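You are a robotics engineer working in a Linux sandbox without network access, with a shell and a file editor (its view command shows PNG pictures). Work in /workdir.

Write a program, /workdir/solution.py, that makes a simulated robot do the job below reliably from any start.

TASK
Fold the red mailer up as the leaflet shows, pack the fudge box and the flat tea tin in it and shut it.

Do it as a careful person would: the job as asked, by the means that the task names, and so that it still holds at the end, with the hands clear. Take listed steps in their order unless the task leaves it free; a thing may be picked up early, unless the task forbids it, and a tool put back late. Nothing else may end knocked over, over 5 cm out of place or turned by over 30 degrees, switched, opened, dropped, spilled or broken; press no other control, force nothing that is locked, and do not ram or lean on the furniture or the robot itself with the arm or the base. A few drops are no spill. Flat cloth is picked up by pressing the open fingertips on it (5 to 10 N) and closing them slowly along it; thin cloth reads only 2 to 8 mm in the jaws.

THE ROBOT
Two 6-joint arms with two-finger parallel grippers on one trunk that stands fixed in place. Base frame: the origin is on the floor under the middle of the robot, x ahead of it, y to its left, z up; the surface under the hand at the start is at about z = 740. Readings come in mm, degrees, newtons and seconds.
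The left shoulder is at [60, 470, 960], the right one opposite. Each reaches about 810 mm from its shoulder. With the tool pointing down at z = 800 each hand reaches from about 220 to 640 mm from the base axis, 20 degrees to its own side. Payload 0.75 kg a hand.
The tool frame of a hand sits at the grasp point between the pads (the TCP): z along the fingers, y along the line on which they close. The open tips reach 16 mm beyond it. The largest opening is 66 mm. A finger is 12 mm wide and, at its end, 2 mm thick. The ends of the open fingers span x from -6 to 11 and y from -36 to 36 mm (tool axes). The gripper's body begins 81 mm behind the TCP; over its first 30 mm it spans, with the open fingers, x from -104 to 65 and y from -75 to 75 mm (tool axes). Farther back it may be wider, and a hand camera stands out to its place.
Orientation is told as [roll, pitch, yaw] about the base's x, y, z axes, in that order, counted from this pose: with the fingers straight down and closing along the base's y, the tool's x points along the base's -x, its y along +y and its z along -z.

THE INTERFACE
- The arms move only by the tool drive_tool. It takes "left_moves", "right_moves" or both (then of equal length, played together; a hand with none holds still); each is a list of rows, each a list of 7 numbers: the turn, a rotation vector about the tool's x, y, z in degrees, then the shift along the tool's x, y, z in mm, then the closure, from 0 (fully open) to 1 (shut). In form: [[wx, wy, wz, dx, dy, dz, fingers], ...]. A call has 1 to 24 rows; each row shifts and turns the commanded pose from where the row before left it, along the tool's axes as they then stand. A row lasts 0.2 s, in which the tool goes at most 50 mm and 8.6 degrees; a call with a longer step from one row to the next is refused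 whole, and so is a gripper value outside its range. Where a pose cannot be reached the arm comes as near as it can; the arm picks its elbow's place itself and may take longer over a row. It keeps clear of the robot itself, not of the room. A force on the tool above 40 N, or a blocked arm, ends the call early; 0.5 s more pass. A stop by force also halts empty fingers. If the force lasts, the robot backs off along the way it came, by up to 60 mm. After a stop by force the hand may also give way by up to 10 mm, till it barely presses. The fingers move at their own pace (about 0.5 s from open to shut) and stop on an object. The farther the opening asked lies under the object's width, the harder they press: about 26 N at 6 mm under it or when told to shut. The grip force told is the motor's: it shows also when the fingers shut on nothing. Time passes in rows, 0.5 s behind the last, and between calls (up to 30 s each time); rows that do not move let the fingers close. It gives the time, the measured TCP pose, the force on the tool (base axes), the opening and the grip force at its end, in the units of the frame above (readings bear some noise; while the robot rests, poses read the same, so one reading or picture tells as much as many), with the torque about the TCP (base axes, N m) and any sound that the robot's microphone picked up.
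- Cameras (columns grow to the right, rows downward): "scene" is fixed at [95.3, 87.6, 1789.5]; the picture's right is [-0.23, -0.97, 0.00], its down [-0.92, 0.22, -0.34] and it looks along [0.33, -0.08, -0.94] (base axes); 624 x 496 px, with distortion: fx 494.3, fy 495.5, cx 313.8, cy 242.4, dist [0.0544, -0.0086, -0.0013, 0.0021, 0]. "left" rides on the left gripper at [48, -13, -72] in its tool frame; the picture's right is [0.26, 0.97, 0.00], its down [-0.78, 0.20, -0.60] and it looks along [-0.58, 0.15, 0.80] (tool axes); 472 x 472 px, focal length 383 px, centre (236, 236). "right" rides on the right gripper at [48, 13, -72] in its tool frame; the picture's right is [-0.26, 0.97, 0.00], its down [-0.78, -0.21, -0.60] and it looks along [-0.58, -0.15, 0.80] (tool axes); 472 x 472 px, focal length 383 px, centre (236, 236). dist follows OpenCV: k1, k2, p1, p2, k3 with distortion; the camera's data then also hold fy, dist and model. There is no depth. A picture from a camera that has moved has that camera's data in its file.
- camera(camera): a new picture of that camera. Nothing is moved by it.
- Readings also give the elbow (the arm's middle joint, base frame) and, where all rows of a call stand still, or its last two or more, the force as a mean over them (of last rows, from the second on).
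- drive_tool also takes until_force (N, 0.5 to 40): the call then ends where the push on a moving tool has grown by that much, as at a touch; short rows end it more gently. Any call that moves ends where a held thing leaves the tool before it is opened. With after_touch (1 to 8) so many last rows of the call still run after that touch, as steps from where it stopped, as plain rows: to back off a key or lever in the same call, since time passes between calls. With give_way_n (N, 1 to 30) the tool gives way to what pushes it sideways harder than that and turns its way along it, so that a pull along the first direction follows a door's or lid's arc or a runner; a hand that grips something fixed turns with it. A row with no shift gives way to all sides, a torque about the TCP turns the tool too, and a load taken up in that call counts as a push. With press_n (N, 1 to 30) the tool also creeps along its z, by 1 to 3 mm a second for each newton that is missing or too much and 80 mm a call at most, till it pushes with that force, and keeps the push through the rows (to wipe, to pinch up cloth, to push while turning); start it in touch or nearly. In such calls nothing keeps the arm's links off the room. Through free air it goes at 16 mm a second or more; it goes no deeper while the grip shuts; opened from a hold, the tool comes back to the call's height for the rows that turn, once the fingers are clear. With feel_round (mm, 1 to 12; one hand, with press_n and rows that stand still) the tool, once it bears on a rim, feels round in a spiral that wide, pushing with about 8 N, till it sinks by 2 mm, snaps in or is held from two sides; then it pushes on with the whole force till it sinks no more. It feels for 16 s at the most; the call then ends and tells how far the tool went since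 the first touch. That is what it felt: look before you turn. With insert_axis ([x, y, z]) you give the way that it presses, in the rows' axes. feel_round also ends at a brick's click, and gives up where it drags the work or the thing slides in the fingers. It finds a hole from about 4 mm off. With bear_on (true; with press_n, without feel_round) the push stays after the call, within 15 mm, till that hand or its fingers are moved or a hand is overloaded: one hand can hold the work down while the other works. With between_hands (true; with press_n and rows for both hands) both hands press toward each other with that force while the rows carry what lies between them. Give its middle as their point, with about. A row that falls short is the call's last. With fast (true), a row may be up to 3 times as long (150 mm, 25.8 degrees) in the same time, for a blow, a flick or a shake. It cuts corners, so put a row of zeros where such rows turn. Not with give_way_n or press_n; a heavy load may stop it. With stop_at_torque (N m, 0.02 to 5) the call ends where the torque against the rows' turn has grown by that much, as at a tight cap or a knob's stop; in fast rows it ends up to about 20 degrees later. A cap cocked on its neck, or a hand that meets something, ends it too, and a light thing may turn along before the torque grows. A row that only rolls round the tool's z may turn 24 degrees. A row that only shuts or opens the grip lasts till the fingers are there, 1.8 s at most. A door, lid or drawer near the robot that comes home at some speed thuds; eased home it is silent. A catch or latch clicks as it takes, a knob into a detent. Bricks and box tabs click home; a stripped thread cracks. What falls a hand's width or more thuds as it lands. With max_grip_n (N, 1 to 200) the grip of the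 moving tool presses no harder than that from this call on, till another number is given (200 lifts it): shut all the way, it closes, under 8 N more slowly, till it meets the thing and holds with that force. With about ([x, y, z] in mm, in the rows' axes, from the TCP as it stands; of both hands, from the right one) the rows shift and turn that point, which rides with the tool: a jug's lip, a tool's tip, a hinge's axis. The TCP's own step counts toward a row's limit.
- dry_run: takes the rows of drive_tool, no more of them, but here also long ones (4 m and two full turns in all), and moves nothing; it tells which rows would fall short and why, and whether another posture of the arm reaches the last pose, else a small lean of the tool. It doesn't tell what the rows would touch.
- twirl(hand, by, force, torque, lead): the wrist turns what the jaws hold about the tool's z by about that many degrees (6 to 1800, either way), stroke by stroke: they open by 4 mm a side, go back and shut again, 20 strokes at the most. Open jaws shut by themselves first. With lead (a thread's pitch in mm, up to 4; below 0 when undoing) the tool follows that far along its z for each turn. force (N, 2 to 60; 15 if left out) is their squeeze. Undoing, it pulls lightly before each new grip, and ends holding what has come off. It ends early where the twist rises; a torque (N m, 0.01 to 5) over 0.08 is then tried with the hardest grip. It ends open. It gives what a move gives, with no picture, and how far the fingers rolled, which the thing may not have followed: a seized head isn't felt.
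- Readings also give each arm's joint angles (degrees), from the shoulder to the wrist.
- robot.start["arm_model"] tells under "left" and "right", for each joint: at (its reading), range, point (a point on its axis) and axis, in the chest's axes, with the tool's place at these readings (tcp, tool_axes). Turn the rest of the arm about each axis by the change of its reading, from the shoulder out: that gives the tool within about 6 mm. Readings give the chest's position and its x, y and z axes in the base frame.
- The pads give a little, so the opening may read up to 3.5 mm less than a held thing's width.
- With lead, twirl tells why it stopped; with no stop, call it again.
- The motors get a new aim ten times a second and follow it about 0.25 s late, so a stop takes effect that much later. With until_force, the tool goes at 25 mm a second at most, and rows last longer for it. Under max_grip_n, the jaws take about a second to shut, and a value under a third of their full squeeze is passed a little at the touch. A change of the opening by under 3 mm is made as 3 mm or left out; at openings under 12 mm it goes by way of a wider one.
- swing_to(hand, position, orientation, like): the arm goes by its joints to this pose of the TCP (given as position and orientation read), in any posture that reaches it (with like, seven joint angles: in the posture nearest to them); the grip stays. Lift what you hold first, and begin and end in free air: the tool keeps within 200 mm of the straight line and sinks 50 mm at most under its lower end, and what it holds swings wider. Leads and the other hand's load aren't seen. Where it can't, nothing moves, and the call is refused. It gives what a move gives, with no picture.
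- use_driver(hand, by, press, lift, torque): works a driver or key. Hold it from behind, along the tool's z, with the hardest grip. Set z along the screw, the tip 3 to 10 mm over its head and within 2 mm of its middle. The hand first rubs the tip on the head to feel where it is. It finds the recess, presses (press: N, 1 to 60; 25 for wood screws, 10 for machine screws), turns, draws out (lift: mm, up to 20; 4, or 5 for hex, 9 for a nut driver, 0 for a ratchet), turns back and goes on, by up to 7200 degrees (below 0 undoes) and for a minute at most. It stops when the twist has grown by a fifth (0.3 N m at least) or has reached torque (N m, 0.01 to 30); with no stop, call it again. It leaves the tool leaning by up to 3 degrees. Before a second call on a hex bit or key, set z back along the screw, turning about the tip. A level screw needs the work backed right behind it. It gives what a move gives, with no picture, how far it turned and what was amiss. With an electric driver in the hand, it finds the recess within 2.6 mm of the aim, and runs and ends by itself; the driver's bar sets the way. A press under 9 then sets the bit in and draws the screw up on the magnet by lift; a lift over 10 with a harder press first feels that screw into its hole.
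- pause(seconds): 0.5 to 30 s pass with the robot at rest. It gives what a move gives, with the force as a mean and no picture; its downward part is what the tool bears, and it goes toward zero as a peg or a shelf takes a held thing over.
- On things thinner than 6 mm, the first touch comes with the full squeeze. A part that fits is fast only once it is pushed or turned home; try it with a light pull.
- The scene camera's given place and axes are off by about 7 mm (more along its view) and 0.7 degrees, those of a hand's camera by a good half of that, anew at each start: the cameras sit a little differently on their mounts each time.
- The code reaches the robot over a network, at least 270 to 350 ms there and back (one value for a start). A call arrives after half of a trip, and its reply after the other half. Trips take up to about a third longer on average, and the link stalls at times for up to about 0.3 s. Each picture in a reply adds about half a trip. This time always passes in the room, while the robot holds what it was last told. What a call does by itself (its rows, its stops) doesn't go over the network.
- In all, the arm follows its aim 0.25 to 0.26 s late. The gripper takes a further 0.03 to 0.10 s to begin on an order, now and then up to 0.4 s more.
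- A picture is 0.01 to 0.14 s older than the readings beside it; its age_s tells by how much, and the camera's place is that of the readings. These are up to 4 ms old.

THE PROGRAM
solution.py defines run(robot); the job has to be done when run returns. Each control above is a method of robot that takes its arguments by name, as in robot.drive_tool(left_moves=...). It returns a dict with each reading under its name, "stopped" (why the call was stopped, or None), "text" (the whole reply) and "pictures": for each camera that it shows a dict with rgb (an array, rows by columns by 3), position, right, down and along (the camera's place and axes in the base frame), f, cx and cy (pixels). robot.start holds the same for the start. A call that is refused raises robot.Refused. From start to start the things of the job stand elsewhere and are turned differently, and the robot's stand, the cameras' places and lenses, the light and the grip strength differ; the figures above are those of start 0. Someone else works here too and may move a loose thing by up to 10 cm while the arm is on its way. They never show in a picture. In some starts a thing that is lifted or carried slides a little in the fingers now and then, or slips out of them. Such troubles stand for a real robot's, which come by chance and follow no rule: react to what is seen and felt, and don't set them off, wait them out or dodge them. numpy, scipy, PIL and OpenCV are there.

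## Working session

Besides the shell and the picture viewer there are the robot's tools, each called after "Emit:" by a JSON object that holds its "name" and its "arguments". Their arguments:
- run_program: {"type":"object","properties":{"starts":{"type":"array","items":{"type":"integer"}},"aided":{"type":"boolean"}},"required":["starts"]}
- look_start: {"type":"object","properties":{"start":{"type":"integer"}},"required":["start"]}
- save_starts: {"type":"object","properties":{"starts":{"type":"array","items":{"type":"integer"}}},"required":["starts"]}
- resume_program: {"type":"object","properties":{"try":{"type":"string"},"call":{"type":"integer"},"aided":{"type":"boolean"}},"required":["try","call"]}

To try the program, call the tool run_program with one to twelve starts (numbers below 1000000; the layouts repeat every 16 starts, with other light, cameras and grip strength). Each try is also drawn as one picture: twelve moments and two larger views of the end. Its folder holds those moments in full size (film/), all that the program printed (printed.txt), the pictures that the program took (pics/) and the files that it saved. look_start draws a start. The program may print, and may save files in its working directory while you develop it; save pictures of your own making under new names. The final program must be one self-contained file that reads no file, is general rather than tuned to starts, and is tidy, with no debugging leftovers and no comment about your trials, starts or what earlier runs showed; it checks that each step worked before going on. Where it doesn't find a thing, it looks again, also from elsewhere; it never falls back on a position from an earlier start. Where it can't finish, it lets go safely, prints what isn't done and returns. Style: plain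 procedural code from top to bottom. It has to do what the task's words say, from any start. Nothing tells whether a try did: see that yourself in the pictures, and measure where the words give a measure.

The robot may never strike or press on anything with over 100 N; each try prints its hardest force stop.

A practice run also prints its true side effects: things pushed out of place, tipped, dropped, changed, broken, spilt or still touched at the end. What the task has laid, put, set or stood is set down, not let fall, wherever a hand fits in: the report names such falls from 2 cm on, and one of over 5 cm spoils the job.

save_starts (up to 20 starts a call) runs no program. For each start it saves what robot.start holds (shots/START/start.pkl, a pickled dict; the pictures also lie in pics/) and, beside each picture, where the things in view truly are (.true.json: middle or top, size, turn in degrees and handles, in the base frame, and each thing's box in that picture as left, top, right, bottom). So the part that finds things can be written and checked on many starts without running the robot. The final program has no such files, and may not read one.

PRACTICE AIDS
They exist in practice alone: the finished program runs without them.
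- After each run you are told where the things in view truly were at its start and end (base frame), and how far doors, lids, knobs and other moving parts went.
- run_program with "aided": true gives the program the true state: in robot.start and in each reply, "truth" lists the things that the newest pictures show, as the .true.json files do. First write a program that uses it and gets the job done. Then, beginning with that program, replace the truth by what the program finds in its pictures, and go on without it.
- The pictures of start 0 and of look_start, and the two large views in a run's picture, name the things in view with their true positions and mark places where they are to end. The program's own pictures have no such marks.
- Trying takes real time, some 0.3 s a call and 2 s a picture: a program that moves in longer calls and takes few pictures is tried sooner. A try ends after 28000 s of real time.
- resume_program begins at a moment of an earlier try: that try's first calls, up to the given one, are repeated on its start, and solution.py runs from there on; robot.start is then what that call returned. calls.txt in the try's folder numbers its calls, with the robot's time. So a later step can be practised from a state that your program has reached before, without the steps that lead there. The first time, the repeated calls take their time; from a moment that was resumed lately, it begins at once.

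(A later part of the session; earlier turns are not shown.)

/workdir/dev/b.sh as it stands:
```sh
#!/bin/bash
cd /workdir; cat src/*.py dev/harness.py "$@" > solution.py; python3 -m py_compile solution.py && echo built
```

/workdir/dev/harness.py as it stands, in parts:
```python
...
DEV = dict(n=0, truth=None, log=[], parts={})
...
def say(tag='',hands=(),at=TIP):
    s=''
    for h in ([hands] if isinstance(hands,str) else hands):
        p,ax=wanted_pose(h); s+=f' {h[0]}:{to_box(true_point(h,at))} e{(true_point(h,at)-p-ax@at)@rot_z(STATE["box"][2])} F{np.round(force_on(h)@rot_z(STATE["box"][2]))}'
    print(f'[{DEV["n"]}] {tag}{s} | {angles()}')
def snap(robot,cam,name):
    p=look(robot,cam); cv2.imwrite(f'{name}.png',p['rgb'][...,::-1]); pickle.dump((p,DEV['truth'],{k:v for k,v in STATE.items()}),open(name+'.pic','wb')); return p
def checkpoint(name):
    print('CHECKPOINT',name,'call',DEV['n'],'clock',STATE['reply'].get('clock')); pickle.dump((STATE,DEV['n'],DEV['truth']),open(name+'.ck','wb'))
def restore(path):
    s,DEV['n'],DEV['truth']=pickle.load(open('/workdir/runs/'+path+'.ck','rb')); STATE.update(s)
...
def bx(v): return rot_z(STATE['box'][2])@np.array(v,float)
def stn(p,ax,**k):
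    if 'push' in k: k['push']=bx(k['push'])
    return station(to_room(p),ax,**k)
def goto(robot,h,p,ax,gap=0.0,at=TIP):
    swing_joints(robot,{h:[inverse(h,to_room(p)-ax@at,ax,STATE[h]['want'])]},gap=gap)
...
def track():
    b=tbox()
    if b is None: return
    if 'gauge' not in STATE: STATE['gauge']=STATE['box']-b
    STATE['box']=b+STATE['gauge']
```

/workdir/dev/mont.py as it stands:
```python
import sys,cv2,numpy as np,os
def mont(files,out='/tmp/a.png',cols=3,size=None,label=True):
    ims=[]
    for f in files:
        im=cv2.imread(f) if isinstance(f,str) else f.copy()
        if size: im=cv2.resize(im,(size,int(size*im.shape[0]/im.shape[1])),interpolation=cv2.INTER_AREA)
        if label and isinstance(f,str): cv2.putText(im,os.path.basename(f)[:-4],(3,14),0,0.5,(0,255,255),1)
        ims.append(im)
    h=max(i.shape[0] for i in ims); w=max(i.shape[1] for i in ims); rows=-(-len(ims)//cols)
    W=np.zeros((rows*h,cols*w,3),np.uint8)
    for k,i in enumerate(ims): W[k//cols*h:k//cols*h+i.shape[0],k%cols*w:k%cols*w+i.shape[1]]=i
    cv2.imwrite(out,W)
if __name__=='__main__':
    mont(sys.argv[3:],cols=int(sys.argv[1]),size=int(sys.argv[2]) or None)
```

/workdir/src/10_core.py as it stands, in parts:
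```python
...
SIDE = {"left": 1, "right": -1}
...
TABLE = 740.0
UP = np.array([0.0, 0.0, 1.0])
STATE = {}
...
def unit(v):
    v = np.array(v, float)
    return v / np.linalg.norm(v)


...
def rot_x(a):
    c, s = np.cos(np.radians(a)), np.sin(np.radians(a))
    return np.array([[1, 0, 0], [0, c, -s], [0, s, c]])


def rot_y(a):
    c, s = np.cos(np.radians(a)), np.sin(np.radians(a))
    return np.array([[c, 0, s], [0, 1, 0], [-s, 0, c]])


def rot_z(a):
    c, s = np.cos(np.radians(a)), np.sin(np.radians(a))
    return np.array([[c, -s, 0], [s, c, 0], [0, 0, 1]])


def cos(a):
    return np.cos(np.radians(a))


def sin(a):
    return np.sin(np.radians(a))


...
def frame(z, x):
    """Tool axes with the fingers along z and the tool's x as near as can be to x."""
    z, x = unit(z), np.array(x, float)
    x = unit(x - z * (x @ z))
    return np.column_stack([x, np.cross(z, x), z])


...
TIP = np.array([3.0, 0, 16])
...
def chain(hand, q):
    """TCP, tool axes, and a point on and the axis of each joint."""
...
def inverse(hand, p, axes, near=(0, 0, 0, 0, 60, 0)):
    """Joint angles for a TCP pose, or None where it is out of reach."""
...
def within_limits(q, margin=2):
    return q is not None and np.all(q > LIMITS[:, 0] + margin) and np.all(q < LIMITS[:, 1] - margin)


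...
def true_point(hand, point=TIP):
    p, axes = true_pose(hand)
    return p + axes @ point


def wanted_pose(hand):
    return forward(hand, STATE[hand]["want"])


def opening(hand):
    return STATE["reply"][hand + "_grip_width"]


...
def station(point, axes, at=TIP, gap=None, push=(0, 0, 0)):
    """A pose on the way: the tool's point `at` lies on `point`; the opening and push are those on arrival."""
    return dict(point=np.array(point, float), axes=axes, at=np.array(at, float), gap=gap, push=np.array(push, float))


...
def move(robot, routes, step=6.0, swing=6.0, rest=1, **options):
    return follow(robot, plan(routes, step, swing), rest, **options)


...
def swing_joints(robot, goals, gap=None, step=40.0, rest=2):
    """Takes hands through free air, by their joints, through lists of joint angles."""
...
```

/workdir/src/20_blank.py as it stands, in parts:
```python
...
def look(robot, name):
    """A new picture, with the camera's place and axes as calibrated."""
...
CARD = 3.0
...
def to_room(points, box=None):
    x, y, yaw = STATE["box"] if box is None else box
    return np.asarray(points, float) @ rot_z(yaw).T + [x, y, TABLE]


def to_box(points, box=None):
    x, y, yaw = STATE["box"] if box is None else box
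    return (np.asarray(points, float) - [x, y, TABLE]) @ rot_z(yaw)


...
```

Emit:
{"name": "resume_program", "arguments": {"try": "runs/009_start13", "call": 39, "aided": true}}

```text
start 13: the program ran to its end; ended at 176 s after 35 calls; force stops 0; side effects: gift mailer is still touched; picture: runs/011_start13/film.png
truly, at the start (base frame, mm): red mailer middle [330.0, -1.0, 741.0], turned -79.0 degrees; fudge box middle [269.0, 352.0, 748.0], turned 148.0 degrees; red mailer inside top [334.0, 0.0, 743.0], turned -79.0 degrees; flat tea tin middle [351.0, -321.0, 748.0], turned 112.0 degrees; red mailer left back ear middle [387.0, 120.0, 741.0], turned to 0.0 degrees (shut 90.0, open 0.0); red mailer left lid wing middle [468.0, 126.0, 741.0], turned to 0.0 degrees (shut 90.0, open 0.0); red mailer left inner wall middle [295.0, 177.0, 741.0], turned to -0.0 degrees (shut 90.0, open 0.0); red mailer right outer wall middle [353.0, -116.0, 741.0], turned to -0.0 degrees (shut 90.0, open 0.0); red mailer left wall top middle [301.0, 146.0, 741.0], turned to -0.0 degrees (shut 90.0, open 0.0); red mailer right wall top middle [360.0, -148.0, 741.0], turned to -0.0 degrees (shut 90.0, open 0.0); red mailer right front ear middle [274.0, -122.0, 741.0], turned to -0.0 degrees (shut 90.0, open 0.0); red mailer right inner wall middle [366.0, -179.0, 741.0], turned to -0.0 degrees (shut 90.0, open 0.0); red mailer left outer wall middle [308.0, 114.0, 741.0], turned to -0.0 degrees (shut 90.0, open 0.0); red mailer right back ear middle [429.0, -91.0, 741.0], turned to 0.0 degrees (shut 90.0, open 0.0); red mailer front wall middle [252.0, -17.0, 741.0], turned to 0.0 degrees (shut 90.0, open 0.0); red mailer back wall middle [410.0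, 15.0, 741.0], turned to -0.0 degrees (shut 90.0, open 0.0)
truly, at the end (base frame, mm): red mailer middle [335.0, 2.0, 741.0], turned -75.0 degrees; fudge box middle [269.0, 352.0, 748.0], turned 148.0 degrees; flat tea tin middle [351.0, -321.0, 748.0], turned 112.0 degrees; red mailer right inner wall middle [380.0, -173.0, 742.0], turned to 0.6 degrees (shut 90.0, open 0.0); red mailer left outer wall middle [305.0, 116.0, 741.0], turned to 0.0 degrees (shut 90.0, open 0.0); red mailer right wall top middle [372.0, -143.0, 742.0], turned to 0.4 degrees (shut 90.0, open 0.0); red mailer front wall middle [257.0, -18.0, 742.0], turned to 0.0 degrees (shut 90.0, open 0.0); red mailer back wall middle [413.0, 22.0, 742.0], turned to 0.0 degrees (shut 90.0, open 0.0); red mailer left front ear middle [231.0, 86.0, 742.0], turned to 0.0 degrees (shut 90.0, open 0.0); red mailer left back ear middle [384.0, 126.0, 742.0], turned to 0.0 degrees (shut 90.0, open 0.0); red mailer right outer wall middle [364.0, -112.0, 741.0], turned to -0.0 degrees (shut 90.0, open 0.0); red mailer right back ear middle [438.0, -82.0, 742.0], turned to -0.0 degrees (shut 90.0, open 0.0); red mailer left inner wall middle [289.0, 177.0, 742.0], turned to -0.0 degrees (shut 90.0, open 0.0); red mailer right front ear middle [285.0, -122.0, 742.0], turned to 0.0 degrees (shut 90.0, open 0.0); red mailer lid middle [489.0, 42.0, 742.0], turned to -0.1 degrees (shut 90.0, open 0.0); red mailer left lid wing middle [465.0, 137.0, 742.0], turned to -0.0 degrees (shut 90.0, open 0.0)
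truly, parts that move: red mailer left back ear turns from 90 (shut) to 0 (open) degrees: 0 at the start, 0 to 0 on the way, 0 at the end; red mailer left lid wing turns from 90 (shut) to 0 (open) degrees: 0 at the start, 0 to 0 on the way, -0 at the end; red mailer left inner wall turns from 90 (shut) to 0 (open) degrees: -0 at the start, -0 to -0 on the way, -0 at the end; red mailer right outer wall turns from 90 (shut) to 0 (open) degrees: -0 at the start, -0 to 6 on the way, -0 at the end; red mailer left wall top turns from 90 (shut) to 0 (open) degrees: -0 at the start, -0 to -0 on the way, -0 at the end; red mailer right wall top turns from 90 (shut) to 0 (open) degrees: -0 at the start, -0 to 8.9 on the way, 0.4 at the end; red mailer right front ear turns from 90 (shut) to 0 (open) degrees: -0 at the start, -0 to -0 on the way, 0 at the end; red mailer right inner wall turns from 90 (shut) to 0 (open) degrees: -0 at the start, -0 to 8.9 on the way, 0.6 at the end
[42] hold l:[-42.1  -2.7   3.2] e[-2.1 -2.7  0.2] F[-0. -1. 17.] |  box 331 -1 741 yaw -79 tilt 0
[44] closed y-radial tilt 0 N4 r:[212.8  25.8   1.1] e[ 3.8 -2.2  1.1] F[10. -8. 14.] |  box 331 -1 741 yaw -79 tilt 0
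[45]      up r:[207.   28.3  18.2] e[ 1.7  0.3 -1.4] F[ 3. -1. -2.] | Rin=3 Rout=5 Rtop=4 box 331 -1 741 yaw -78 tilt 0
     rest  box 331 -1 741 yaw -78 tilt 0
[48] closed y-radial tilt 0 N9 r:[210.   27.3   1. ] e[ 1.  -0.7  1. ] F[15. -9. 10.] |  box 331 -1 741 yaw -78 tilt 0
[49]      up r:[204.3  32.9  23.1] e[-1.1  4.9  3.6] F[ 4.  3. -2.] | Rin=9 Rout=2 Rtop=9 box 332 1 741 yaw -77 tilt 0
     rest  box 332 1 741 yaw -77 tilt 0
[52] closed y-radial tilt 22 N4 r:[213.3  29.3   1.9] e[4.3 1.3 1.9] F[13. -9. 14.] |  box 332 0 741 yaw -77 tilt 0
[53]      up r:[207.   30.1  19.8] e[1.6 2.1 0.3] F[ 4.  1. -2.] | Rin=4 Rout=4 Rtop=5 box 333 1 741 yaw -77 tilt 0
     rest  box 333 1 741 yaw -77 tilt 0
[56] closed y-radial tilt 22 N9 r:[208.7  29.1   2.1] e[-0.3  1.1  2.1] F[12. -4.  8.] |  box 333 1 741 yaw -77 tilt 0
[57]      up r:[205.6  30.9  20.2] e[0.3 2.9 0.7] F[ 5.  1. -1.] | Rin=7 Rout=3 Rtop=7 box 333 1 741 yaw -77 tilt 0
     rest  box 333 1 741 yaw -77 tilt 0
[60] open inner face tilt 30 N4 r:[214.2  29.2   2.3] e[5.2 1.2 2.3] F[13. -7. 18.] |  box 333 1 741 yaw -77 tilt 0
[61]      up r:[206.8  28.2  18.4] e[ 1.5  0.2 -1.1] F[ 4. -2. -2.] | Rin=4 Rout=4 Rtop=4 box 333 1 741 yaw -77 tilt 0
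     rest  box 333 1 741 yaw -77 tilt 0
[64] open inner face tilt 30 N9 r:[207.7  30.2   2.5] e[-1.3  2.2  2.5] F[12. -6. 10.] |  box 333 1 741 yaw -77 tilt 0
[65]      up r:[203.   30.1  21.5] e[-2.3  2.1  2. ] F[ 4.  2. -2.] | Rin=6 Rout=6 Rtop=6 box 333 1 741 yaw -76 tilt 0
     rest  box 333 1 741 yaw -76 tilt 0
[68] closed x-radial N4 r:[210.9  26.8   0.8] e[ 1.9 -1.2  0.8] F[ 8. -6.  9.] |  box 333 1 741 yaw -76 tilt 0
[69]      up r:[207.4  29.7  20.9] e[2.  1.7 1.3] F[ 5. -0. -1.] | Rin=5 Rout=5 Rtop=5 box 334 1 741 yaw -76 tilt 0
     rest  box 334 1 741 yaw -76 tilt 0
[72] closed x-radial N9 r:[209.9  27.1   1. ] e[ 0.9 -0.9  1. ] F[14. -7.  8.] |  box 334 1 741 yaw -76 tilt 0
[73]      up r:[206.3  29.9  20.9] e[1.  1.9 1.4] F[ 6.  1. -0.] | Rin=7 Rout=3 Rtop=8 box 335 2 741 yaw -75 tilt 0
     rest  box 335 2 741 yaw -75 tilt 0
CHECKPOINT end call 74 clock 175.7
```

```bash
cd /workdir; cat > dev/e8.py <<'E'
def main(robot):
    restore('009_start13/cal'); track()
    L=frame(bx([.5,.2,-1]),bx([0,-1,0])); R=frame(bx([-.3,0.15,-1]),bx([0,-1,0])); y=72
    goto(robot,'left',[-45,y,70],L); goto(robot,'right',[140,y,50],R)
    move(robot,{'left':[stn([-45,y,3],L),stn([-45,y,3],L,push=[0,0,-8])]}); say('hold',['left'])
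    def arc(a,r,**k): return stn([85+r*cos(a),y,1.5+r*sin(a)-k.pop('dz',0)],R,**k)
    move(robot,{'right':[stn([138,y,6],R),stn([137,y,0],R,push=[0,0,-2]),stn([133,y,0],R,push=[-6,0,-2])]},step=3); say('edge','right')
    move(robot,{'right':[arc(10,48,dz=1,push=[-6,0,0]),arc(30,48,dz=1,push=[-4,0,-2]),arc(50,47,push=[-2,0,-2])]},step=3); say('up','right')
    move(robot,{'right':[arc(70,47,push=[-1,0,-2])]},step=3); say('up','right')
    move(robot,{'right':[arc(60,60),arc(20,65),stn([145,y,6],R)]},step=4); say('released','right')
    for top in(90,110,130,150,170):
        a0=DEV['parts']['Rbe']
        move(robot,{'right':[arc(max(a0-25,5),58),arc(max(a0-25,7),36)]+[arc(a,36) for a in range(int(a0)-10,top+1,10)]+[arc(top,36)]},step=5); say(f'fold {top}','right')
        if top in(130,170): snap(robot,'right',f'f{top}')
        move(robot,{'right':[arc(a,36) for a in range(top,20,-15)]+[arc(20,60)]},step=6); say('  released','right')
    STATE['reply']=robot.pause(seconds=20); say('later')
    checkpoint('end')
E
dev/b.sh dev/e8.py
```

```text
built
```

Emit:
{"name": "resume_program", "arguments": {"try": "runs/009_start13", "call": 39, "aided": true}}

```text
start 13: the program ran to its end; ended at 209 s after 27 calls; force stops 0; side effects: gift mailer back is still touched; picture: runs/012_start13/film.png
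truly, at the start (base frame, mm): red mailer middle [330.0, -1.0, 741.0], turned -79.0 degrees; fudge box middle [269.0, 352.0, 748.0], turned 148.0 degrees; red mailer inside top [334.0, 0.0, 743.0], turned -79.0 degrees; flat tea tin middle [351.0, -321.0, 748.0], turned 112.0 degrees; red mailer left back ear middle [387.0, 120.0, 741.0], turned to 0.0 degrees (shut 90.0, open 0.0); red mailer left lid wing middle [468.0, 126.0, 741.0], turned to 0.0 degrees (shut 90.0, open 0.0); red mailer left inner wall middle [295.0, 177.0, 741.0], turned to -0.0 degrees (shut 90.0, open 0.0); red mailer right outer wall middle [353.0, -116.0, 741.0], turned to -0.0 degrees (shut 90.0, open 0.0); red mailer left wall top middle [301.0, 146.0, 741.0], turned to -0.0 degrees (shut 90.0, open 0.0); red mailer right wall top middle [360.0, -148.0, 741.0], turned to -0.0 degrees (shut 90.0, open 0.0); red mailer right front ear middle [274.0, -122.0, 741.0], turned to -0.0 degrees (shut 90.0, open 0.0); red mailer right inner wall middle [366.0, -179.0, 741.0], turned to -0.0 degrees (shut 90.0, open 0.0); red mailer left outer wall middle [308.0, 114.0, 741.0], turned to -0.0 degrees (shut 90.0, open 0.0); red mailer right back ear middle [429.0, -91.0, 741.0], turned to 0.0 degrees (shut 90.0, open 0.0); red mailer front wall middle [252.0, -17.0, 741.0], turned to 0.0 degrees (shut 90.0, open 0.0); red mailer back wall middle [410.0, 15.0, 741.0], turned to -0.0 degrees (shut 90.0, open 0.0)
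truly, at the end (base frame, mm): red mailer middle [336.0, -4.0, 742.0], turned -75.0 degrees; fudge box middle [269.0, 352.0, 748.0], turned 148.0 degrees; red mailer inside top [340.0, -3.0, 743.0], turned -75.0 degrees; flat tea tin middle [351.0, -321.0, 748.0], turned 112.0 degrees; red mailer back wall middle [414.0, 17.0, 741.0], turned to 0.0 degrees (shut 90.0, open 0.0); red mailer right wall top middle [375.0, -148.0, 742.0], turned to -0.0 degrees (shut 90.0, open 0.0); red mailer right back ear middle [434.0, -63.0, 764.0], turned to 95.6 degrees (shut 90.0, open 0.0); red mailer right outer wall middle [366.0, -117.0, 742.0], turned to 0.1 degrees (shut 90.0, open 0.0); red mailer right inner wall middle [383.0, -179.0, 742.0], turned to -0.0 degrees (shut 90.0, open 0.0); red mailer left outer wall middle [306.0, 110.0, 742.0], turned to 0.1 degrees (shut 90.0, open 0.0); red mailer left lid wing middle [466.0, 132.0, 742.0], turned to 0.1 degrees (shut 90.0, open 0.0); red mailer lid middle [491.0, 37.0, 741.0], turned to 0.0 degrees (shut 90.0, open 0.0); red mailer right lid wing middle [516.0, -58.0, 742.0], turned to 0.1 degrees (shut 90.0, open 0.0); red mailer left wall top middle [298.0, 141.0, 742.0], turned to -0.0 degrees (shut 90.0, open 0.0); red mailer left inner wall middle [290.0, 172.0, 742.0], turned to -0.0 degrees (shut 90.0, open 0.0); red mailer right front ear middle [287.0, -128.0, 742.0], turned to -0.0 degrees (shut 90.0, open 0.0)
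truly, parts that move: red mailer left back ear turns from 90 (shut) to 0 (open) degrees: 0 at the start, 0 to 0.1 on the way, 0.1 at the end; red mailer left lid wing turns from 90 (shut) to 0 (open) degrees: 0 at the start, 0 to 0.1 on the way, 0.1 at the end; red mailer left inner wall turns from 90 (shut) to 0 (open) degrees: -0 at the start, -0 to -0 on the way, -0 at the end; red mailer right outer wall turns from 90 (shut) to 0 (open) degrees: -0 at the start, -0 to 0.1 on the way, 0.1 at the end; red mailer left wall top turns from 90 (shut) to 0 (open) degrees: -0 at the start, -0 to -0 on the way, -0 at the end; red mailer right wall top turns from 90 (shut) to 0 (open) degrees: -0 at the start, -0 to -0 on the way, -0 at the end; red mailer right front ear turns from 90 (shut) to 0 (open) degrees: -0 at the start, -0 to -0 on the way, -0 at the end; red mailer right inner wall turns from 90 (shut) to 0 (open) degrees: -0 at the start, -0 to -0 on the way, -0 at the end
[42] hold l:[-45.4  70.2   3.7] e[-0.4 -1.8  0.7] F[-4. -2. 14.] |  box 330 -1 742 yaw -79 tilt 0
[43] edge r:[133.2  71.6   2. ] e[ 0.2 -0.4  2. ] F[10. -5.  9.] |  box 331 -1 742 yaw -79 tilt 0
[44] up r:[112.9  69.   36. ] e[-2.3 -3.  -1.5] F[-0.  0. -1.] | Rbe=4 box 332 -1 742 yaw -78 tilt 0
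[45] up r:[100.8  68.6  42.2] e[-0.3 -3.4 -3.5] F[ 2. -3.  0.] | Rbe=4 box 332 -1 742 yaw -78 tilt 0
[46] released r:[145.2  71.1   6.3] e[ 0.2 -0.9  0.3] F[ 2. -3.  2.] | Rbe=4 box 332 -2 742 yaw -78 tilt 0
[48] fold 90 r:[79.9 77.2 49.9] e[-5.1  5.2 12.4] F[ 1. -2. 10.] | Rbe=98 box 335 -2 742 yaw -76 tilt 0
[49]   released r:[142.7  71.8  21.9] e[ 1.4 -0.2 -0.1] F[-2.  3. -1.] | Rbe=38 box 335 -2 742 yaw -76 tilt 0
[51] fold 110 r:[74.8 72.2 35.9] e[2.2 0.2 0.6] F[ 4. -3.  0.] | Rbe=110 box 336 -3 742 yaw -75 tilt 0
[52]   released r:[142.2  71.7  22.6] e[ 0.8 -0.3  0.6] F[-1.  2. -1.] | Rbe=58 box 336 -3 742 yaw -75 tilt 0
[54] fold 130 r:[62.4 71.4 29.2] e[ 0.5 -0.6  0.1] F[ 3. -4.  1.] | Rbe=134 box 336 -3 742 yaw -75 tilt 0
[56]   released r:[141.6  72.9  22.4] e[0.3 0.9 0.4] F[-2.  3. -1.] | Rbe=72 box 336 -3 742 yaw -75 tilt 0
[58] fold 150 r:[54.8 72.7 19.5] e[ 1.   0.7 -0. ] F[ 3. -3.  0.] | Rbe=155 box 336 -3 742 yaw -75 tilt 0
[60]   released r:[143.1  71.7  22.6] e[ 1.7 -0.3  0.6] F[-1.  2. -2.] | Rbe=83 box 336 -3 742 yaw -75 tilt 0
[62] fold 170 r:[50.  73.2  9.8] e[0.5 1.2 2.1] F[ 4. -4.  4.] | Rbe=172 box 336 -3 742 yaw -75 tilt 0
[65]   released r:[143.5  71.5  21.7] e[ 2.2 -0.5 -0.3] F[-2.  3. -2.] | Rbe=96 box 336 -3 742 yaw -75 tilt 0
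[66] later | Rbe=96 box 336 -4 742 yaw -75 tilt 0
CHECKPOINT end call 66 clock 208.8
```

```bash
cd /workdir; cat > src/30_model.py <<'E'


# ---------------------------------------------------------------- the mailer's panels

END = {"left": -1, "right": 1}  # the end of the base, along its x, that each hand works on


def mirrored(half):
    return half + [(-x, y) for x, y in half[::-1]]


def panel_table():
    """For each panel: the panel that it hangs on, the way out from that, the crease's place and the outline."""
    ear = [(85, 54.5), (129, 54.5), (131.8, 56), (131.8, 91.8), (108, 105.9), (85, 107.5)]
    wing = [(77.3, 112), (90, 115.3), (100.8, 122.3), (112.6, 134.4), (125.6, 153.8), (125.6, 185.3), (77.3, 202.3)]
    tuck = [(72.2, 209)] + [(51.2 + 21 * cos(a), 240 + 21 * sin(a)) for a in (0, 30, 60, 90)]
    table = {"base": (None, (0, 0), 0, mirrored([(88, -51.5), (88, 51.5)])),
             "front": ("base", (0, -1), 51.5, mirrored([(85, -51.5), (85, -109.8), (10, -109.8), (6, -101.5)])),
             "back": ("base", (0, 1), 51.5, mirrored([(85, 51.5), (85, 110)])),
             "lid": ("back", (0, 1), 110, mirrored([(77.3, 110), (77.3, 209)])),
             "tuck": ("lid", (0, 1), 209, mirrored(tuck))}
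    for side, s in END.items():
        for name, parent, outline in (
                ("front ear", "front", [(x, -y) for x, y in ear]), ("back ear", "back", ear), ("wing", "lid", wing),
                ("outer", "base", [(88, -53), (146.5, -53), (146.5, 53), (88, 53)]),
                ("top", side + " outer", [(146.5, -48.5), (153, -48.5), (153, 48.5), (146.5, 48.5)]),
                ("inner", side + " top", [(153, -48.5), (208.7, -45.6), (208.7, 45.6), (153, 48.5)])):
            table[f"{side} {name}"] = parent, (s, 0), outline[0][0], [(s * x, y) for x, y in outline]
    return {name: (parent, np.array([*out, 0.0]), crease, np.array([(x, y, CARD / 2) for x, y in outline]))
            for name, (parent, out, crease, outline) in table.items()}


PANELS = panel_table()


def panel_poses(folds):
    """Axes and origin that take each panel from the flat blank to where the folds put it."""
    poses = {"base": (np.eye(3), np.zeros(3))}
    for name, (parent, out, crease, _) in list(PANELS.items())[1:]:
        angle, pivot = folds.get(name, 0.0), out * crease + UP * CARD / 2
        bend = rot_x(out[1] * angle) if out[1] else rot_y(-out[0] * angle)
        axes, origin = poses[parent]
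        poses[name] = axes @ bend, origin + axes @ (pivot - bend @ pivot)
    return poses
E
cat > dev/geo.py <<'E'
"""offline geometry checks"""
import glob
exec(''.join(open(f).read() for f in sorted(glob.glob('/workdir/src/*.py'))))
np.set_printoptions(linewidth=220, suppress=True, precision=1)
from scipy.spatial import ConvexHull, cKDTree
def boxpts(x,y,z): return np.array([[a,b,c] for a in x for b in y for c in z],float)
def hand_parts(hand,gap):
    P={}
    for s in (1,-1):
        g=gap/2
        P['f+' if s>0 else 'f-']=np.array([[x,s*(g+y),z] for x,y,z in [(-2,0,16),(8,0,16),(-2,1.5,16),(8,1.5,16),(-24,4,-50),(30,4,-50),(-24,26,-50),(28,26,-50),(-24,4,-81),(20,4,-81),(-24,28,-81),(20,28,-81)]])
    P['rail']=boxpts((-25,15),(-75,75),(-81,-111)); P['motor']=boxpts((-30,30),(-37,37),(-111,-200))
    P['d405']=boxpts((-104,-65),(-25,25),(-85,-140)); P['mount']=boxpts((-70,-25),(-15,15),(-120,-145))
    c=-13*SIDE[hand]; P['cam']=boxpts((38,65),(c-14,c+14),(-72,-105))
    return P
_cache={}
def surf(V,n=250):
    k=V.round(1).tobytes()
    if k not in _cache:
        H=ConvexHull(V); r=np.random.default_rng(0); T=V[H.simplices]
        a=np.linalg.norm(np.cross(T[:,1]-T[:,0],T[:,2]-T[:,0]),axis=1); i=r.choice(len(T),n,p=a/a.sum()); w=r.dirichlet([.5,.5,.5],n)
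        _cache[k]=(np.vstack([V,(T[i]*w[:,:,None]).sum(1)]),H.equations)
    return _cache[k]
def hand_cloud(hand,q,gap):
    p,ax,pts,_=chain(hand,q); o={k:p+surf(V)[0]@ax.T for k,V in hand_parts(hand,gap).items()}
    t=np.linspace(0,1,12)[:,None]; line=pts[2]*(1-t)+pts[3]*t
    o['arm']=np.vstack([line+d*30 for d in np.vstack([np.eye(3),-np.eye(3)])]); return o
def panel_cloud(folds):
    o={}
    for n,(ax,org) in panel_poses(folds).items():
        V=PANELS[n][3]; lo,hi=V.min(0),V.max(0); g=np.array([[x,y,1.5] for x in np.arange(lo[0],hi[0],4) for y in np.arange(lo[1],hi[1],4)])
        g=g[[cv2.pointPolygonTest(V[:,:2].astype(np.float32),(float(a),float(b)),False)>=0 for a,b,_ in g]]
        e=np.vstack([a+(b-a)*np.linspace(0,1,15)[:,None] for a,b in zip(V,np.roll(V,1,0))])
        o[n]=to_room(np.vstack([g,e])@ax.T+org)
    return o
def check(tag,poses,folds=None,near=3):
    """poses: hand -> (point in box frame, axes (room), at, gap)"""
    out=tag; cl={}
    for h,(pt,ax,at,gap) in poses.items():
        p=to_room(pt)-ax@np.array(at,float); q=inverse(h,p,ax,STATE.get(h,{}).get('want',np.array([40,20,90,0,60,0])))
        if q is None: out+=f' {h} UNREACH'; continue
        STATE.setdefault(h,{})['want']=q; cl[h]=hand_cloud(h,q,gap)
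        low=min((v[:,2].min()-TABLE,k) for k,v in cl[h].items() if k[0]!='f')
        A=np.vstack(list(cl[h].values())); plat=np.maximum(A[:,0]-PLAT[0],A[:,2]-PLAT[1]).min()
        out+=f' | {h[0]} q{q.round(0)}{"" if within_limits(q) else " LIMIT"} low {low[0]:.0f}({low[1]}) plat {plat:.0f} xmax {A[:,0].max():.0f}'
        if folds is not None:
            for n,C in panel_cloud(folds).items():
                L=(C-p)@ax
                for k,V in hand_parts(h,gap).items():
                    E=surf(V)[1]; d=(L@E[:,:3].T+E[:,3]).max(1).min()-1.5
                    if d<(near if k[0]!='f' else -1.5): out+=f' [{k}~{n} {d:.0f}]'
    if len(cl)==2:
        d=min((cKDTree(a).query(b)[0].min(),ka,kb) for ka,a in cl['left'].items() for kb,b in cl['right'].items()); out+=f' || hands {d[0]:.0f} {d[1]}/{d[2]}'
    print(out)
PLAT=(190,833)
def bx(v): return rot_z(STATE['box'][2])@np.array(v,float)
E
cat > /tmp/t.py <<'E'
exec(open('/workdir/dev/geo.py').read())
STATE['box']=np.array([330,0,-79.])
L=frame(bx([.6,.5,-1]),bx([-1,-1,0]))
for B in (0,20,45,70,90,110,125,135):
    el=30; z=np.array([-cos(el),0,-sin(el)]); b=min(B,90); n=np.array([0,-sin(b),cos(b)]); y=unit(n-z*(n@z)); x=np.cross(y,z)
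    if B==0: sg=1 if x[1]<0 else -1
    R=np.column_stack([bx(sg*x),bx(sg*y),bx(z)]); r=40
    check(f'B{B}',{'right':([72,51.5+r*cos(B)+2*sin(B),1.5+r*sin(B)-2*cos(B)],R,[3,-33*sg,16],66),'left':([-45,-20,3],L,TIP,0)},{'back':B,'right back ear':max(0,27-B)})
print(sg)
E
python3 /tmp/t.py
```

```text
B0 | r q[ 31.  52.  84.  82.  55. -39.] low 12(rail) plat 162 xmax 564 [f-~back -3] [f-~right back ear -6] | l q[ 68.  35. 114.  79. -18. -48.] low 34(cam) plat -3 xmax 340 [f-~base -2] || hands 135 d405/f+
B20 | r q[ 32.  49.  89.  83.  55. -63.] low 24(rail) plat 158 xmax 547 [f-~back -3] [f-~right back ear -3] | l q[ 68.  35. 114.  79. -18. -48.] low 34(cam) plat -3 xmax 340 [f-~base -2] || hands 121 d405/f+
B45 | r q[ 33.  45.  96.  85.  54. -93.] low 45(rail) plat 156 xmax 504 [f-~back -5] [f-~right back ear -5] | l q[ 68.  35. 114.  79. -18. -48.] low 34(cam) plat -3 xmax 340 [f-~base -2] || hands 110 d405/f+
B70 | r q[  33.   42.  102.   88.   54. -120.] low 40(cam) plat 129 xmax 477 [f-~back -2] [f-~right back ear -5] [f-~right wing -6] | l q[ 68.  35. 114.  79. -18. -48.] low 34(cam) plat -3 xmax 340 [f-~base -2] || hands 111 f-/f+
B90 | r q[  33.   42.  106.   90.   53. -142.] low 32(cam) plat 114 xmax 460 | l q[ 68.  35. 114.  79. -18. -48.] low 34(cam) plat -3 xmax 340 [f-~base -2] || hands 114 f-/f+
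B110 | r q[  34.   41.  109.   93.   53. -144.] low 30(cam) plat 100 xmax 446 | l q[ 68.  35. 114.  79. -18. -48.] low 34(cam) plat -3 xmax 340 [f-~base -2] [d405~lid -14] [d405~tuck -15] [d405~left wing 0] || hands 112 f-/f+
B125 | r q[  34.   40.  111.   95.   53. -147.] low 26(cam) plat 91 xmax 437 | l q[ 68.  35. 114.  79. -18. -48.] low 34(cam) plat -3 xmax 340 [f-~base -2] [d405~lid -2] [d405~tuck -2] [mount~tuck -4] [rail~left wing -12] [motor~left wing 1] || hands 112 f-/f+
B135 | r q[  35.   41.  112.   96.   53. -148.] low 22(cam) plat 85 xmax 431 | l q[ 68.  35. 114.  79. -18. -48.] low 34(cam) plat -3 xmax 340 [f-~base -2] [f+~lid -3] [rail~lid -3] [rail~tuck -0] [motor~tuck -5] [f+~left wing -9] [rail~left wing -16] || hands 112 f-/f+
1
```

```bash
cd /workdir; cat > dev/e9.py <<'E'
def fork(B,el=30):
    z=np.array([-cos(el),0,-sin(el)]); n=np.array([0,-sin(B),cos(B)]); y=unit(n-z*(n@z)); x=np.cross(y,z)
    return np.column_stack([bx(x),bx(y),bx(z)])
def main(robot):
    restore('009_start13/cal'); track()
    L=frame(bx([.5,.1,-1]),bx([0,-1,0])); R=fork(0); at=np.array([3,-33.5,16]); y=84
    goto(robot,'left',[-20,10,70],L); goto(robot,'right',[150,y,70],R,gap=66,at=at)
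    move(robot,{'left':[stn([-20,10,3],L),stn([-20,10,3],L,push=[0,0,-8])]}); say('hold',['left'])
    def S(p,R=R,**k): return stn(p,R,at=at,**k)
    def arc(a,r,**k): return S([85+r*cos(a),y,1.5+r*sin(a)-k.pop('dz',0)],**k)
    move(robot,{'right':[S([138,y,8]),S([137,y,1],push=[0,0,-2]),S([132,y,1],push=[-6,0,-2])]},step=3); say('edge','right',at); look(robot,'right')
    move(robot,{'right':[arc(10,47,dz=1,push=[-6,0,0]),arc(25,47,dz=1,push=[-6,0,-2])]},step=3); say('up','right',at); look(robot,'right')
    move(robot,{'right':[S([110,y,14],push=[-3,0,0])]},step=3); say('in','right',at)
    move(robot,{'right':[S([90,y,9]),S([72,y+3,9])]},step=3); say('in','right',at); look(robot,'right')
    def wall(B,r=40): return S([72,51.5+r*cos(B)+2*sin(B),1.5+r*sin(B)-2*cos(B)],fork(B,30+B/15))
    for B in (30,60,90):
        move(robot,{'right':[wall(B-15),wall(B)]},step=4); say(f'wall {B}','right',at)
    look(robot,'right')
    move(robot,{'right':[stn([72,51.5,41.5],fork(90,36),gap=12.0),stn([72,51.5,41.5],fork(90,36),gap=0.0)]},step=3,rest=3); say('grip','right'); print(opening('right'),STATE['reply']['right_grasp_force'])
    snap(robot,'scene','s1'); say('')
    checkpoint('up')
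    move(robot,{'left':[stn([-20,10,30],L)]}); L2=frame(bx([.4,1,-.9]),bx([0,-1,0]))
    move(robot,{'left':[stn([-20,0,110],L2),stn([-20,40,110],L2)]}); say('at lid','left')
    for a in (10,20,35,50):
        move(robot,{'left':[stn([-20,50+50*sin(a),60+50*cos(a)],L2)]},step=4); say(f'lid -{a}','left')
        move(robot,{'left':[stn([-20,35,110],L2)]},step=4); say('   back')
    snap(robot,'scene','s2')
E
dev/b.sh dev/e9.py
```

```text
built
```

Emit:
{"name": "resume_program", "arguments": {"try": "runs/009_start13", "call": 39, "aided": true}}

```text
start 13: the program ran to its end; ended at 166 s after 28 calls; force stops 1, the hardest at 40 N; side effects: none; picture: runs/013_start13/film.png
truly, at the start (base frame, mm): red mailer middle [330.0, -1.0, 741.0], turned -79.0 degrees; fudge box middle [269.0, 352.0, 748.0], turned 148.0 degrees; red mailer inside top [334.0, 0.0, 743.0], turned -79.0 degrees; flat tea tin middle [351.0, -321.0, 748.0], turned 112.0 degrees; red mailer left back ear middle [387.0, 120.0, 741.0], turned to 0.0 degrees (shut 90.0, open 0.0); red mailer left lid wing middle [468.0, 126.0, 741.0], turned to 0.0 degrees (shut 90.0, open 0.0); red mailer left inner wall middle [295.0, 177.0, 741.0], turned to -0.0 degrees (shut 90.0, open 0.0); red mailer right outer wall middle [353.0, -116.0, 741.0], turned to -0.0 degrees (shut 90.0, open 0.0); red mailer left wall top middle [301.0, 146.0, 741.0], turned to -0.0 degrees (shut 90.0, open 0.0); red mailer right wall top middle [360.0, -148.0, 741.0], turned to -0.0 degrees (shut 90.0, open 0.0); red mailer right front ear middle [274.0, -122.0, 741.0], turned to -0.0 degrees (shut 90.0, open 0.0); red mailer right inner wall middle [366.0, -179.0, 741.0], turned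 to -0.0 degrees (shut 90.0, open 0.0); red mailer left outer wall middle [308.0, 114.0, 741.0], turned to -0.0 degrees (shut 90.0, open 0.0); red mailer right back ear middle [429.0, -91.0, 741.0], turned to 0.0 degrees (shut 90.0, open 0.0); red mailer front wall middle [252.0, -17.0, 741.0], turned to 0.0 degrees (shut 90.0, open 0.0); red mailer back wall middle [410.0, 15.0, 741.0], turned to -0.0 degrees (shut 90.0, open 0.0)
truly, at the end (base frame, mm): red mailer middle [334.0, 5.0, 741.0], turned -72.0 degrees; fudge box middle [269.0, 352.0, 748.0], turned 148.0 degrees; red mailer inside top [338.0, 6.0, 743.0], turned -72.0 degrees; flat tea tin middle [351.0, -321.0, 748.0], turned 112.0 degrees; red mailer right back ear middle [442.0, -72.0, 744.0], turned to 5.4 degrees (shut 90.0, open 0.0); red mailer right outer wall middle [370.0, -107.0, 742.0], turned to 0.0 degrees (shut 90.0, open 0.0); red mailer right wall top middle [380.0, -137.0, 742.0], turned to -0.0 degrees (shut 90.0, open 0.0); red mailer right inner wall middle [390.0, -167.0, 742.0], turned to -0.0 degrees (shut 90.0, open 0.0); red mailer back wall middle [411.0, 30.0, 741.0], turned to 0.0 degrees (shut 90.0, open 0.0); red mailer right lid wing middle [516.0, -39.0, 742.0], turned to 0.1 degrees (shut 90.0, open 0.0); red mailer right front ear middle [292.0, -122.0, 742.0], turned to 0.1 degrees (shut 90.0, open 0.0); red mailer lid middle [486.0, 54.0, 742.0], turned to 0.0 degrees (shut 90.0, open 0.0); red mailer front wall middle [258.0, -20.0, 742.0], turned to 0.3 degrees (shut 90.0, open 0.0); red mailer left outer wall middle [298.0, 117.0, 742.0], turned to 0.5 degrees (shut 90.0, open 0.0); red mailer left back ear middle [376.0, 132.0, 742.0], turned to 0.0 degrees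 (shut 90.0, open 0.0); red mailer left wall top middle [288.0, 148.0, 742.0], turned to -0.0 degrees (shut 90.0, open 0.0)
truly, parts that move: red mailer left back ear turns from 90 (shut) to 0 (open) degrees: 0 at the start, 0 to 0 on the way, 0 at the end; red mailer left lid wing turns from 90 (shut) to 0 (open) degrees: 0 at the start, 0 to 0 on the way, 0 at the end; red mailer left inner wall turns from 90 (shut) to 0 (open) degrees: -0 at the start, -0 to -0 on the way, -0 at the end; red mailer right outer wall turns from 90 (shut) to 0 (open) degrees: -0 at the start, -0 to -0 on the way, 0 at the end; red mailer left wall top turns from 90 (shut) to 0 (open) degrees: -0 at the start, -0 to -0 on the way, -0 at the end; red mailer right wall top turns from 90 (shut) to 0 (open) degrees: -0 at the start, -0 to -0 on the way, -0 at the end; red mailer right front ear turns from 90 (shut) to 0 (open) degrees: -0 at the start, -0 to 0.1 on the way, 0.1 at the end; red mailer right inner wall turns from 90 (shut) to 0 (open) degrees: -0 at the start, -0 to -0 on the way, -0 at the end
  14.3] e[16.2 10.7  0.3] F[15. -3.  5.] | Rbe=12 box 335 -1 741 yaw -75 tilt 0
   !! 49 stopped in row 7 (left hand): the force on the tool passed its limit at 40 N (the readings are from after the stop); the commanded pose is now the mea
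   ## 49 {'stops so far': '1, the hardest at 40 N', 'stopped in row 7 (left hand)': 'the force on the tool passed its limit at 40 N (the readings are from after the stop); the commanded pose is now the measured one'}
[49] in r:[119.2 102.6   9.8] e[-0.  -0.2  0.1] F[-2.  1.  0.] | Rbe=6 box 335 3 742 yaw -72 tilt 0
   ## 51 {'stops so far': '1, the hardest at 40 N'}
[51] wall 30 r:[72.2 91.  32.1] e[ 0.2  3.9 12.4] F[-1.  4. -3.] | Rbe=5 box 334 5 742 yaw -72 tilt 0
   ## 52 {'stops so far': '1, the hardest at 40 N'}
[52] wall 60 r:[71.1 76.9 48.5] e[-0.9  3.6 13.4] F[-2.  3. -1.] | Rbe=5 box 334 5 742 yaw -72 tilt 0
   ## 53 {'stops so far': '1, the hardest at 40 N'}
[53] wall 90 r:[71.1 55.7 54.3] e[-0.9  2.2 12.8] F[-2.  4. -2.] | Rbe=5 box 334 5 742 yaw -72 tilt 0
   ## 55 {'stops so far': '1, the hardest at 40 N'}
[55] grip r:[73.1 55.1 51.9] e[ 1.1  3.6 10.4] F[ 1. -3.  1.] | Rbe=5 box 334 5 742 yaw -72 tilt 0
0.0 16.9
[56]  | Rbe=5 box 334 5 742 yaw -72 tilt 0
CHECKPOINT up call 56 clock 131.0
   ## 57 {'stops so far': '1, the hardest at 40 N'}
   ## 58 {'stops so far': '1, the hardest at 40 N'}
[58] at lid l:[-16.7  43.4 130.8] e[ 3.3  3.4 20.8] F[-2. -1.  0.] | Rbe=5 box 334 5 741 yaw -72 tilt 0
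   ## 59 {'stops so far': '1, the hardest at 40 N'}
[59] lid -10 l:[-17.   63.4 131. ] e[ 3.   4.7 21.8] F[-3. -2.  0.] | Rbe=5 box 334 5 741 yaw -72 tilt 0
   ## 60 {'stops so far': '1, the hardest at 40 N'}
[60]    back | Rbe=5 box 334 5 741 yaw -72 tilt 0
   ## 61 {'stops so far': '1, the hardest at 40 N'}
[61] lid -20 l:[-15.5  71.1 129.7] e[ 4.5  4.  22.7] F[-3. -1.  1.] | Rbe=5 box 334 5 741 yaw -72 tilt 0
   ## 62 {'stops so far': '1, the hardest at 40 N'}
[62]    back | Rbe=5 box 334 5 741 yaw -72 tilt 0
   ## 63 {'stops so far': '1, the hardest at 40 N'}
[63] lid -35 l:[-14.8  82.7 124.7] e[ 5.2  4.1 23.7] F[-2. -0.  1.] | Rbe=5 box 334 5 741 yaw -72 tilt 0
   ## 64 {'stops so far': '1, the hardest at 40 N'}
[64]    back | Rbe=5 box 334 5 741 yaw -72 tilt 0
   ## 65 {'stops so far': '1, the hardest at 40 N'}
[65] lid -50 l:[-16.9  92.5 115.5] e[ 3.1  4.2 23.4] F[-3. -1.  2.] | Rbe=5 box 334 5 741 yaw -72 tilt 0
   ## 66 {'stops so far': '1, the hardest at 40 N'}
[66]    back | Rbe=5 box 334 5 741 yaw -72 tilt 0
```

```bash
cd /workdir; head -12 runs/013_start13/printed.txt; cat runs/013_start13/calls.txt | sed -n 38,52p | cut -c1-200; ls runs/013_start13/pics; python3 dev/mont.py 3 0 $(ls runs/013_start13/pics/*right.png | tail -4 | head -3)
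```

```text
[42] hold l:[-19.3   6.9   3.1] e[ 0.7 -3.1  0.1] F[-4. -2. 21.] |  box 331 -3 741 yaw -79 tilt 0
[44] edge r:[133.7  85.2   2.7] e[1.7 1.2 1.7] F[ 9. -2.  8.] |  box 331 -3 741 yaw -79 tilt 0
[46] up r:[129.8  83.8  20.4] e[ 2.2 -0.2  0.1] F[ 7.  6. -0.] | Rbe=20 box 332 -3 741 yaw -79 tilt 0
[48] in r:[126.2  94.7  14.3] e[16.2 10.7  0.3] F[15. -3.  5.] | Rbe=12 box 335 -1 741 yaw -75 tilt 0
   !! 49 stopped in row 7 (left hand): the force on the tool passed its limit at 40 N (the readings are from after the stop); the commanded pose is now the mea
   ## 49 {'stops so far': '1, the hardest at 40 N', 'stopped in row 7 (left hand)': 'the force on the tool passed its limit at 40 N (the readings are from after the stop); the commanded pose is now the measured one'}
[49] in r:[119.2 102.6   9.8] e[-0.  -0.2  0.1] F[-2.  1.  0.] | Rbe=6 box 335 3 742 yaw -72 tilt 0
   ## 51 {'stops so far': '1, the hardest at 40 N'}
[51] wall 30 r:[72.2 91.  32.1] e[ 0.2  3.9 12.4] F[-1.  4. -3.] | Rbe=5 box 334 5 742 yaw -72 tilt 0
   ## 52 {'stops so far': '1, the hardest at 40 N'}
[52] wall 60 r:[71.1 76.9 48.5] e[-0.9  3.6 13.4] F[-2.  3. -1.] | Rbe=5 box 334 5 742 yaw -72 tilt 0
   ## 53 {'stops so far': '1, the hardest at 40 N'}
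38 83.6 s camera
39 86.1 s camera
40 91.5 s drive_tool
41 96.8 s drive_tool
42 100.6 s drive_tool
43 106.3 s drive_tool
44 108.0 s drive_tool
45 108.3 s camera
46 111.3 s drive_tool
47 111.7 s camera
48 114.5 s drive_tool
49 116.7 s drive_tool
50 117.1 s camera
51 121.7 s drive_tool
52 124.2 s drive_tool
053_scene.json
053_scene.png
062_right.json
062_right.png
064_right.json
064_right.png
068_right.json
068_right.png
073_right.json
073_right.png
076_scene.json
076_scene.png
091_scene.json
091_scene.png
```

View /tmp/a.png

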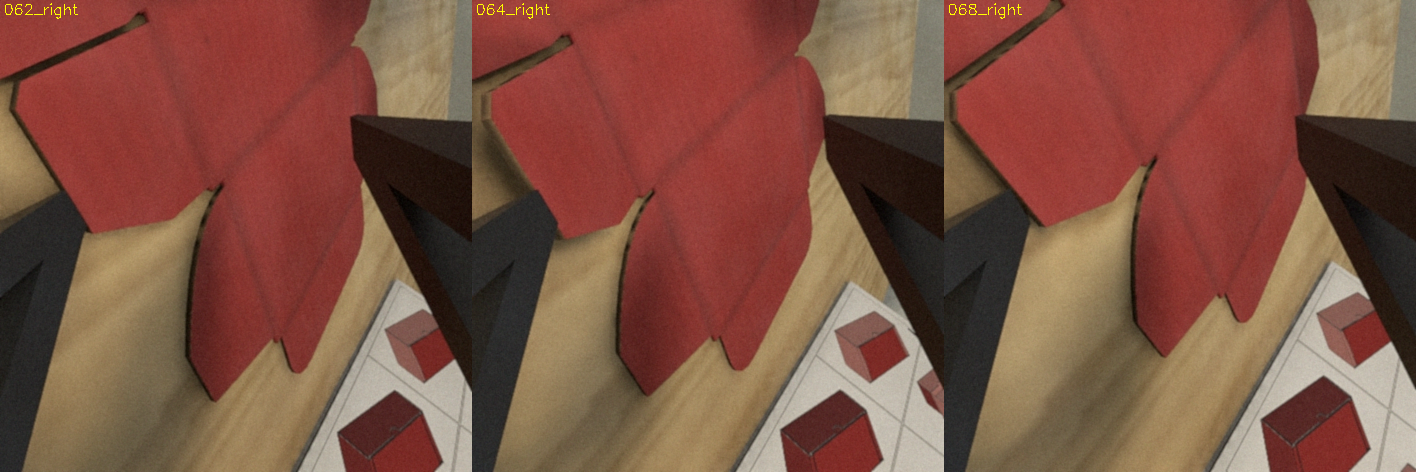

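```bash
cd /workdir; cat > src/40_acts.py <<'E'


# ---------------------------------------------------------------- working on the mailer

def along_box(v):
    return rot_z(STATE["box"][2]) @ np.array(v, float)


def tool(fingers, x):
    """Tool axes from directions in the mailer's frame."""
    return frame(along_box(fingers), along_box(x))


def spot(point, axes, at=TIP, gap=None, push=(0, 0, 0)):
    """A station in the mailer's frame."""
    return station(to_room(point), axes, at, gap, along_box(push))


def tip_place(hand, at=TIP):
    return to_box(true_point(hand, at))


def crease(name, angle, folds=None):
    """A panel's crease at its middle, the way out along the panel, and the way that its inner face looks."""
    _, out, place, _ = PANELS[name]
    axes, origin = panel_poses({**(folds or {}), name: angle})[name]
    return origin + axes @ (out * place + UP * CARD / 2), axes @ out, axes @ UP


def swing_over(robot, hand, point, axes, gap=0.0, at=TIP):
    swing_joints(robot, {hand: [inverse(hand, to_room(point) - axes @ at, axes, STATE[hand]["want"])]}, gap=gap)


def lowest_corner(axes):
    """The corner of the shut fingertips that touches a level surface first."""
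    return TIP - np.sign(axes[2]) * [5, 1.5, 0] * np.minimum(1, np.abs(axes[2]) * 20)


def hold_down(robot, hand, x, y, axes, height=CARD, force=6.0):
    at = lowest_corner(axes)
    move(robot, {hand: [spot([x, y, height + 12], axes, at, gap=0.0)]}, step=15, rest=0)
    return move(robot, {hand: [spot([x, y, height], axes, at), spot([x, y, height], axes, at, push=(0, 0, -force))]}, step=4)


def lift_off(robot, hand, by=40.0):
    p, axes = wanted_pose(hand)
    here = true_point(hand)
    return move(robot, {hand: [station(here, axes), station(here + 8 * UP, axes), station(here + by * UP, axes)]}, step=12)


def prise_up(robot, hand, name, length, beside, axes, top=75.0):
    """Butts a fingertip against the edge of a flat panel and lets friction take the panel up."""
    pivot, out, _ = crease(name, 0)
    pivot, at = pivot + beside, lowest_corner(axes)
    edge = pivot + out * (length + 2) - UP * pivot[2]
    move(robot, {hand: [spot(edge + 6 * out + 8 * UP, axes, at, gap=0.0)]}, step=15, rest=0)
    move(robot, {hand: [spot(edge + 4 * out, axes, at, push=-2 * UP), spot(edge, axes, at, push=-7 * out - 2 * UP)]}, step=3)
    say("edge", hand)
    route = []
    for angle in np.arange(7.5, top + 1, 7.5):
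        _, way, face = crease(name, angle)
        route.append(spot(pivot + way * (length + 1.5), axes, push=-6 * way + face * angle / 60))
    move(robot, {hand: route}, step=4, rest=0)
    say("top", hand)
    return move(robot, {hand: [spot(pivot + way * (length + 14), axes)]}, step=6)
E
cat > dev/e10.py <<'E'
def ear_grip(s,B,E,phi=35,deep=10,r=30,sq=0,gap=None):
    name=('right' if s>0 else 'left')+' back ear'
    piv,out,face=crease(name,E,{'back':B}); hp,up,_=crease('back',B)
    u=out*cos(phi)+up*sin(phi); xx=out*sin(phi)-up*cos(phi)
    return spot(hp+[s*85,0,0]+up*r+out*deep,tool(-u,xx),gap=gap,push=-sq*up)
def main(robot):
    restore('009_start13/cal'); track()
    L=tool([.45,.15,-1],[0,-1,0]); R=tool([-.15,0.1,-1],[0,-1,0])
    swing_over(robot,'left',[-40,76,70],L); swing_over(robot,'right',[140,76,50],R)
    hold_down(robot,'left',-40,76,L); say('hold','left'); track(); look(robot,'right')
    prise_up(robot,'right','right back ear',46.8,[0,76,0],R,82.5); say('free','right')
    lift_off(robot,'left',60); track()
    E=DEV['parts']['Rbe']
    g=ear_grip(1,0,E,gap=24.); pre=dict(g,point=g['point']-g['axes'][:,2]*55)
    move(robot,{'right':[station(pre['point']+[0,0,30],R),pre]},step=12,swing=8); say('pre','right'); snap(robot,'right','pre')
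    move(robot,{'right':[g]},step=6); say('around','right')
    move(robot,{'right':[dict(g,gap=0.)]},step=2,rest=3); say('grip','right'); print(opening('right'),STATE['reply']['right_grasp_force']); snap(robot,'right','grip')
    checkpoint('grip')
    Es=lambda B: np.interp(B,[0,90,168],[E,0,-40])
    b0=0
    for B in (30,60,90,110,130,150,168):
        move(robot,{'right':[ear_grip(1,b,Es(b),sq=8) for b in np.linspace(b0,B,5)[1:]]},step=4); say(f'wall {B} {Es(B):.0f}','right'); b0=B
        if B==90: snap(robot,'scene','s90'); checkpoint('up')
    move(robot,{'right':[ear_grip(1,b,Es(b),sq=4) for b in np.linspace(168,90,9)[1:]]},step=5); say(f'back','right')
    g=ear_grip(1,90,0,gap=24.)
    move(robot,{'right':[g,dict(g,point=g['point']-g['axes'][:,2]*70)]},step=6); say(f'free','right')
    snap(robot,'scene','s2'); checkpoint('end')
E
sed -i "s/if odd: print.*/odd.pop('stops so far',0); odd={a:b for a,b in odd.items() if not a.startswith('stopped')}\n            if odd: print('   ##',DEV['n'],odd)/" dev/harness.py
dev/b.sh dev/e10.py
cat > /tmp/t.py <<'E'
exec(open('/workdir/dev/geo.py').read()); exec(open('/workdir/dev/e10.py').read())
STATE['box']=np.array([330,0,-79.])
for B in (0,30,60,90,110,130,150,168):
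    E=np.interp(B,[0,90,168],[42,0,-40]); g=ear_grip(1,B,E)
    check(f'B{B}',{'right':(to_box(g['point']),g['axes'],TIP,3)},{'back':B,'right back ear':E})
E
python3 /tmp/t.py
```

```text
built
B0 | r q[ 29.  80.  27.  50. 100.  -1.] LIMIT low -5(rail) plat 120 xmax 614
B30 | r q[ 29.  57.  70.  56.  71. -46.] low 21(rail) plat 175 xmax 581
B60 | r q[ 29.  48.  89.  69.  58. -90.] low 41(cam) plat 168 xmax 522
B90 | r q[  30.   43.  100.   80.   52. -134.] low 31(cam) plat 147 xmax 493
B110 | r q[  31.   41.  105.   86.   47. -161.] low 27(cam) plat 131 xmax 474
B130 | r q[ 34.  38. 111.  95.  41. 171.] low 34(cam) plat 94 xmax 439
B150 | r q[ 39.  36. 118. 114.  33. 135.] low 26(rail) plat 54 xmax 421
B168 | r q[ 44.  36. 123. 148.  31.  90.] low 14(rail) plat 28 xmax 401
```

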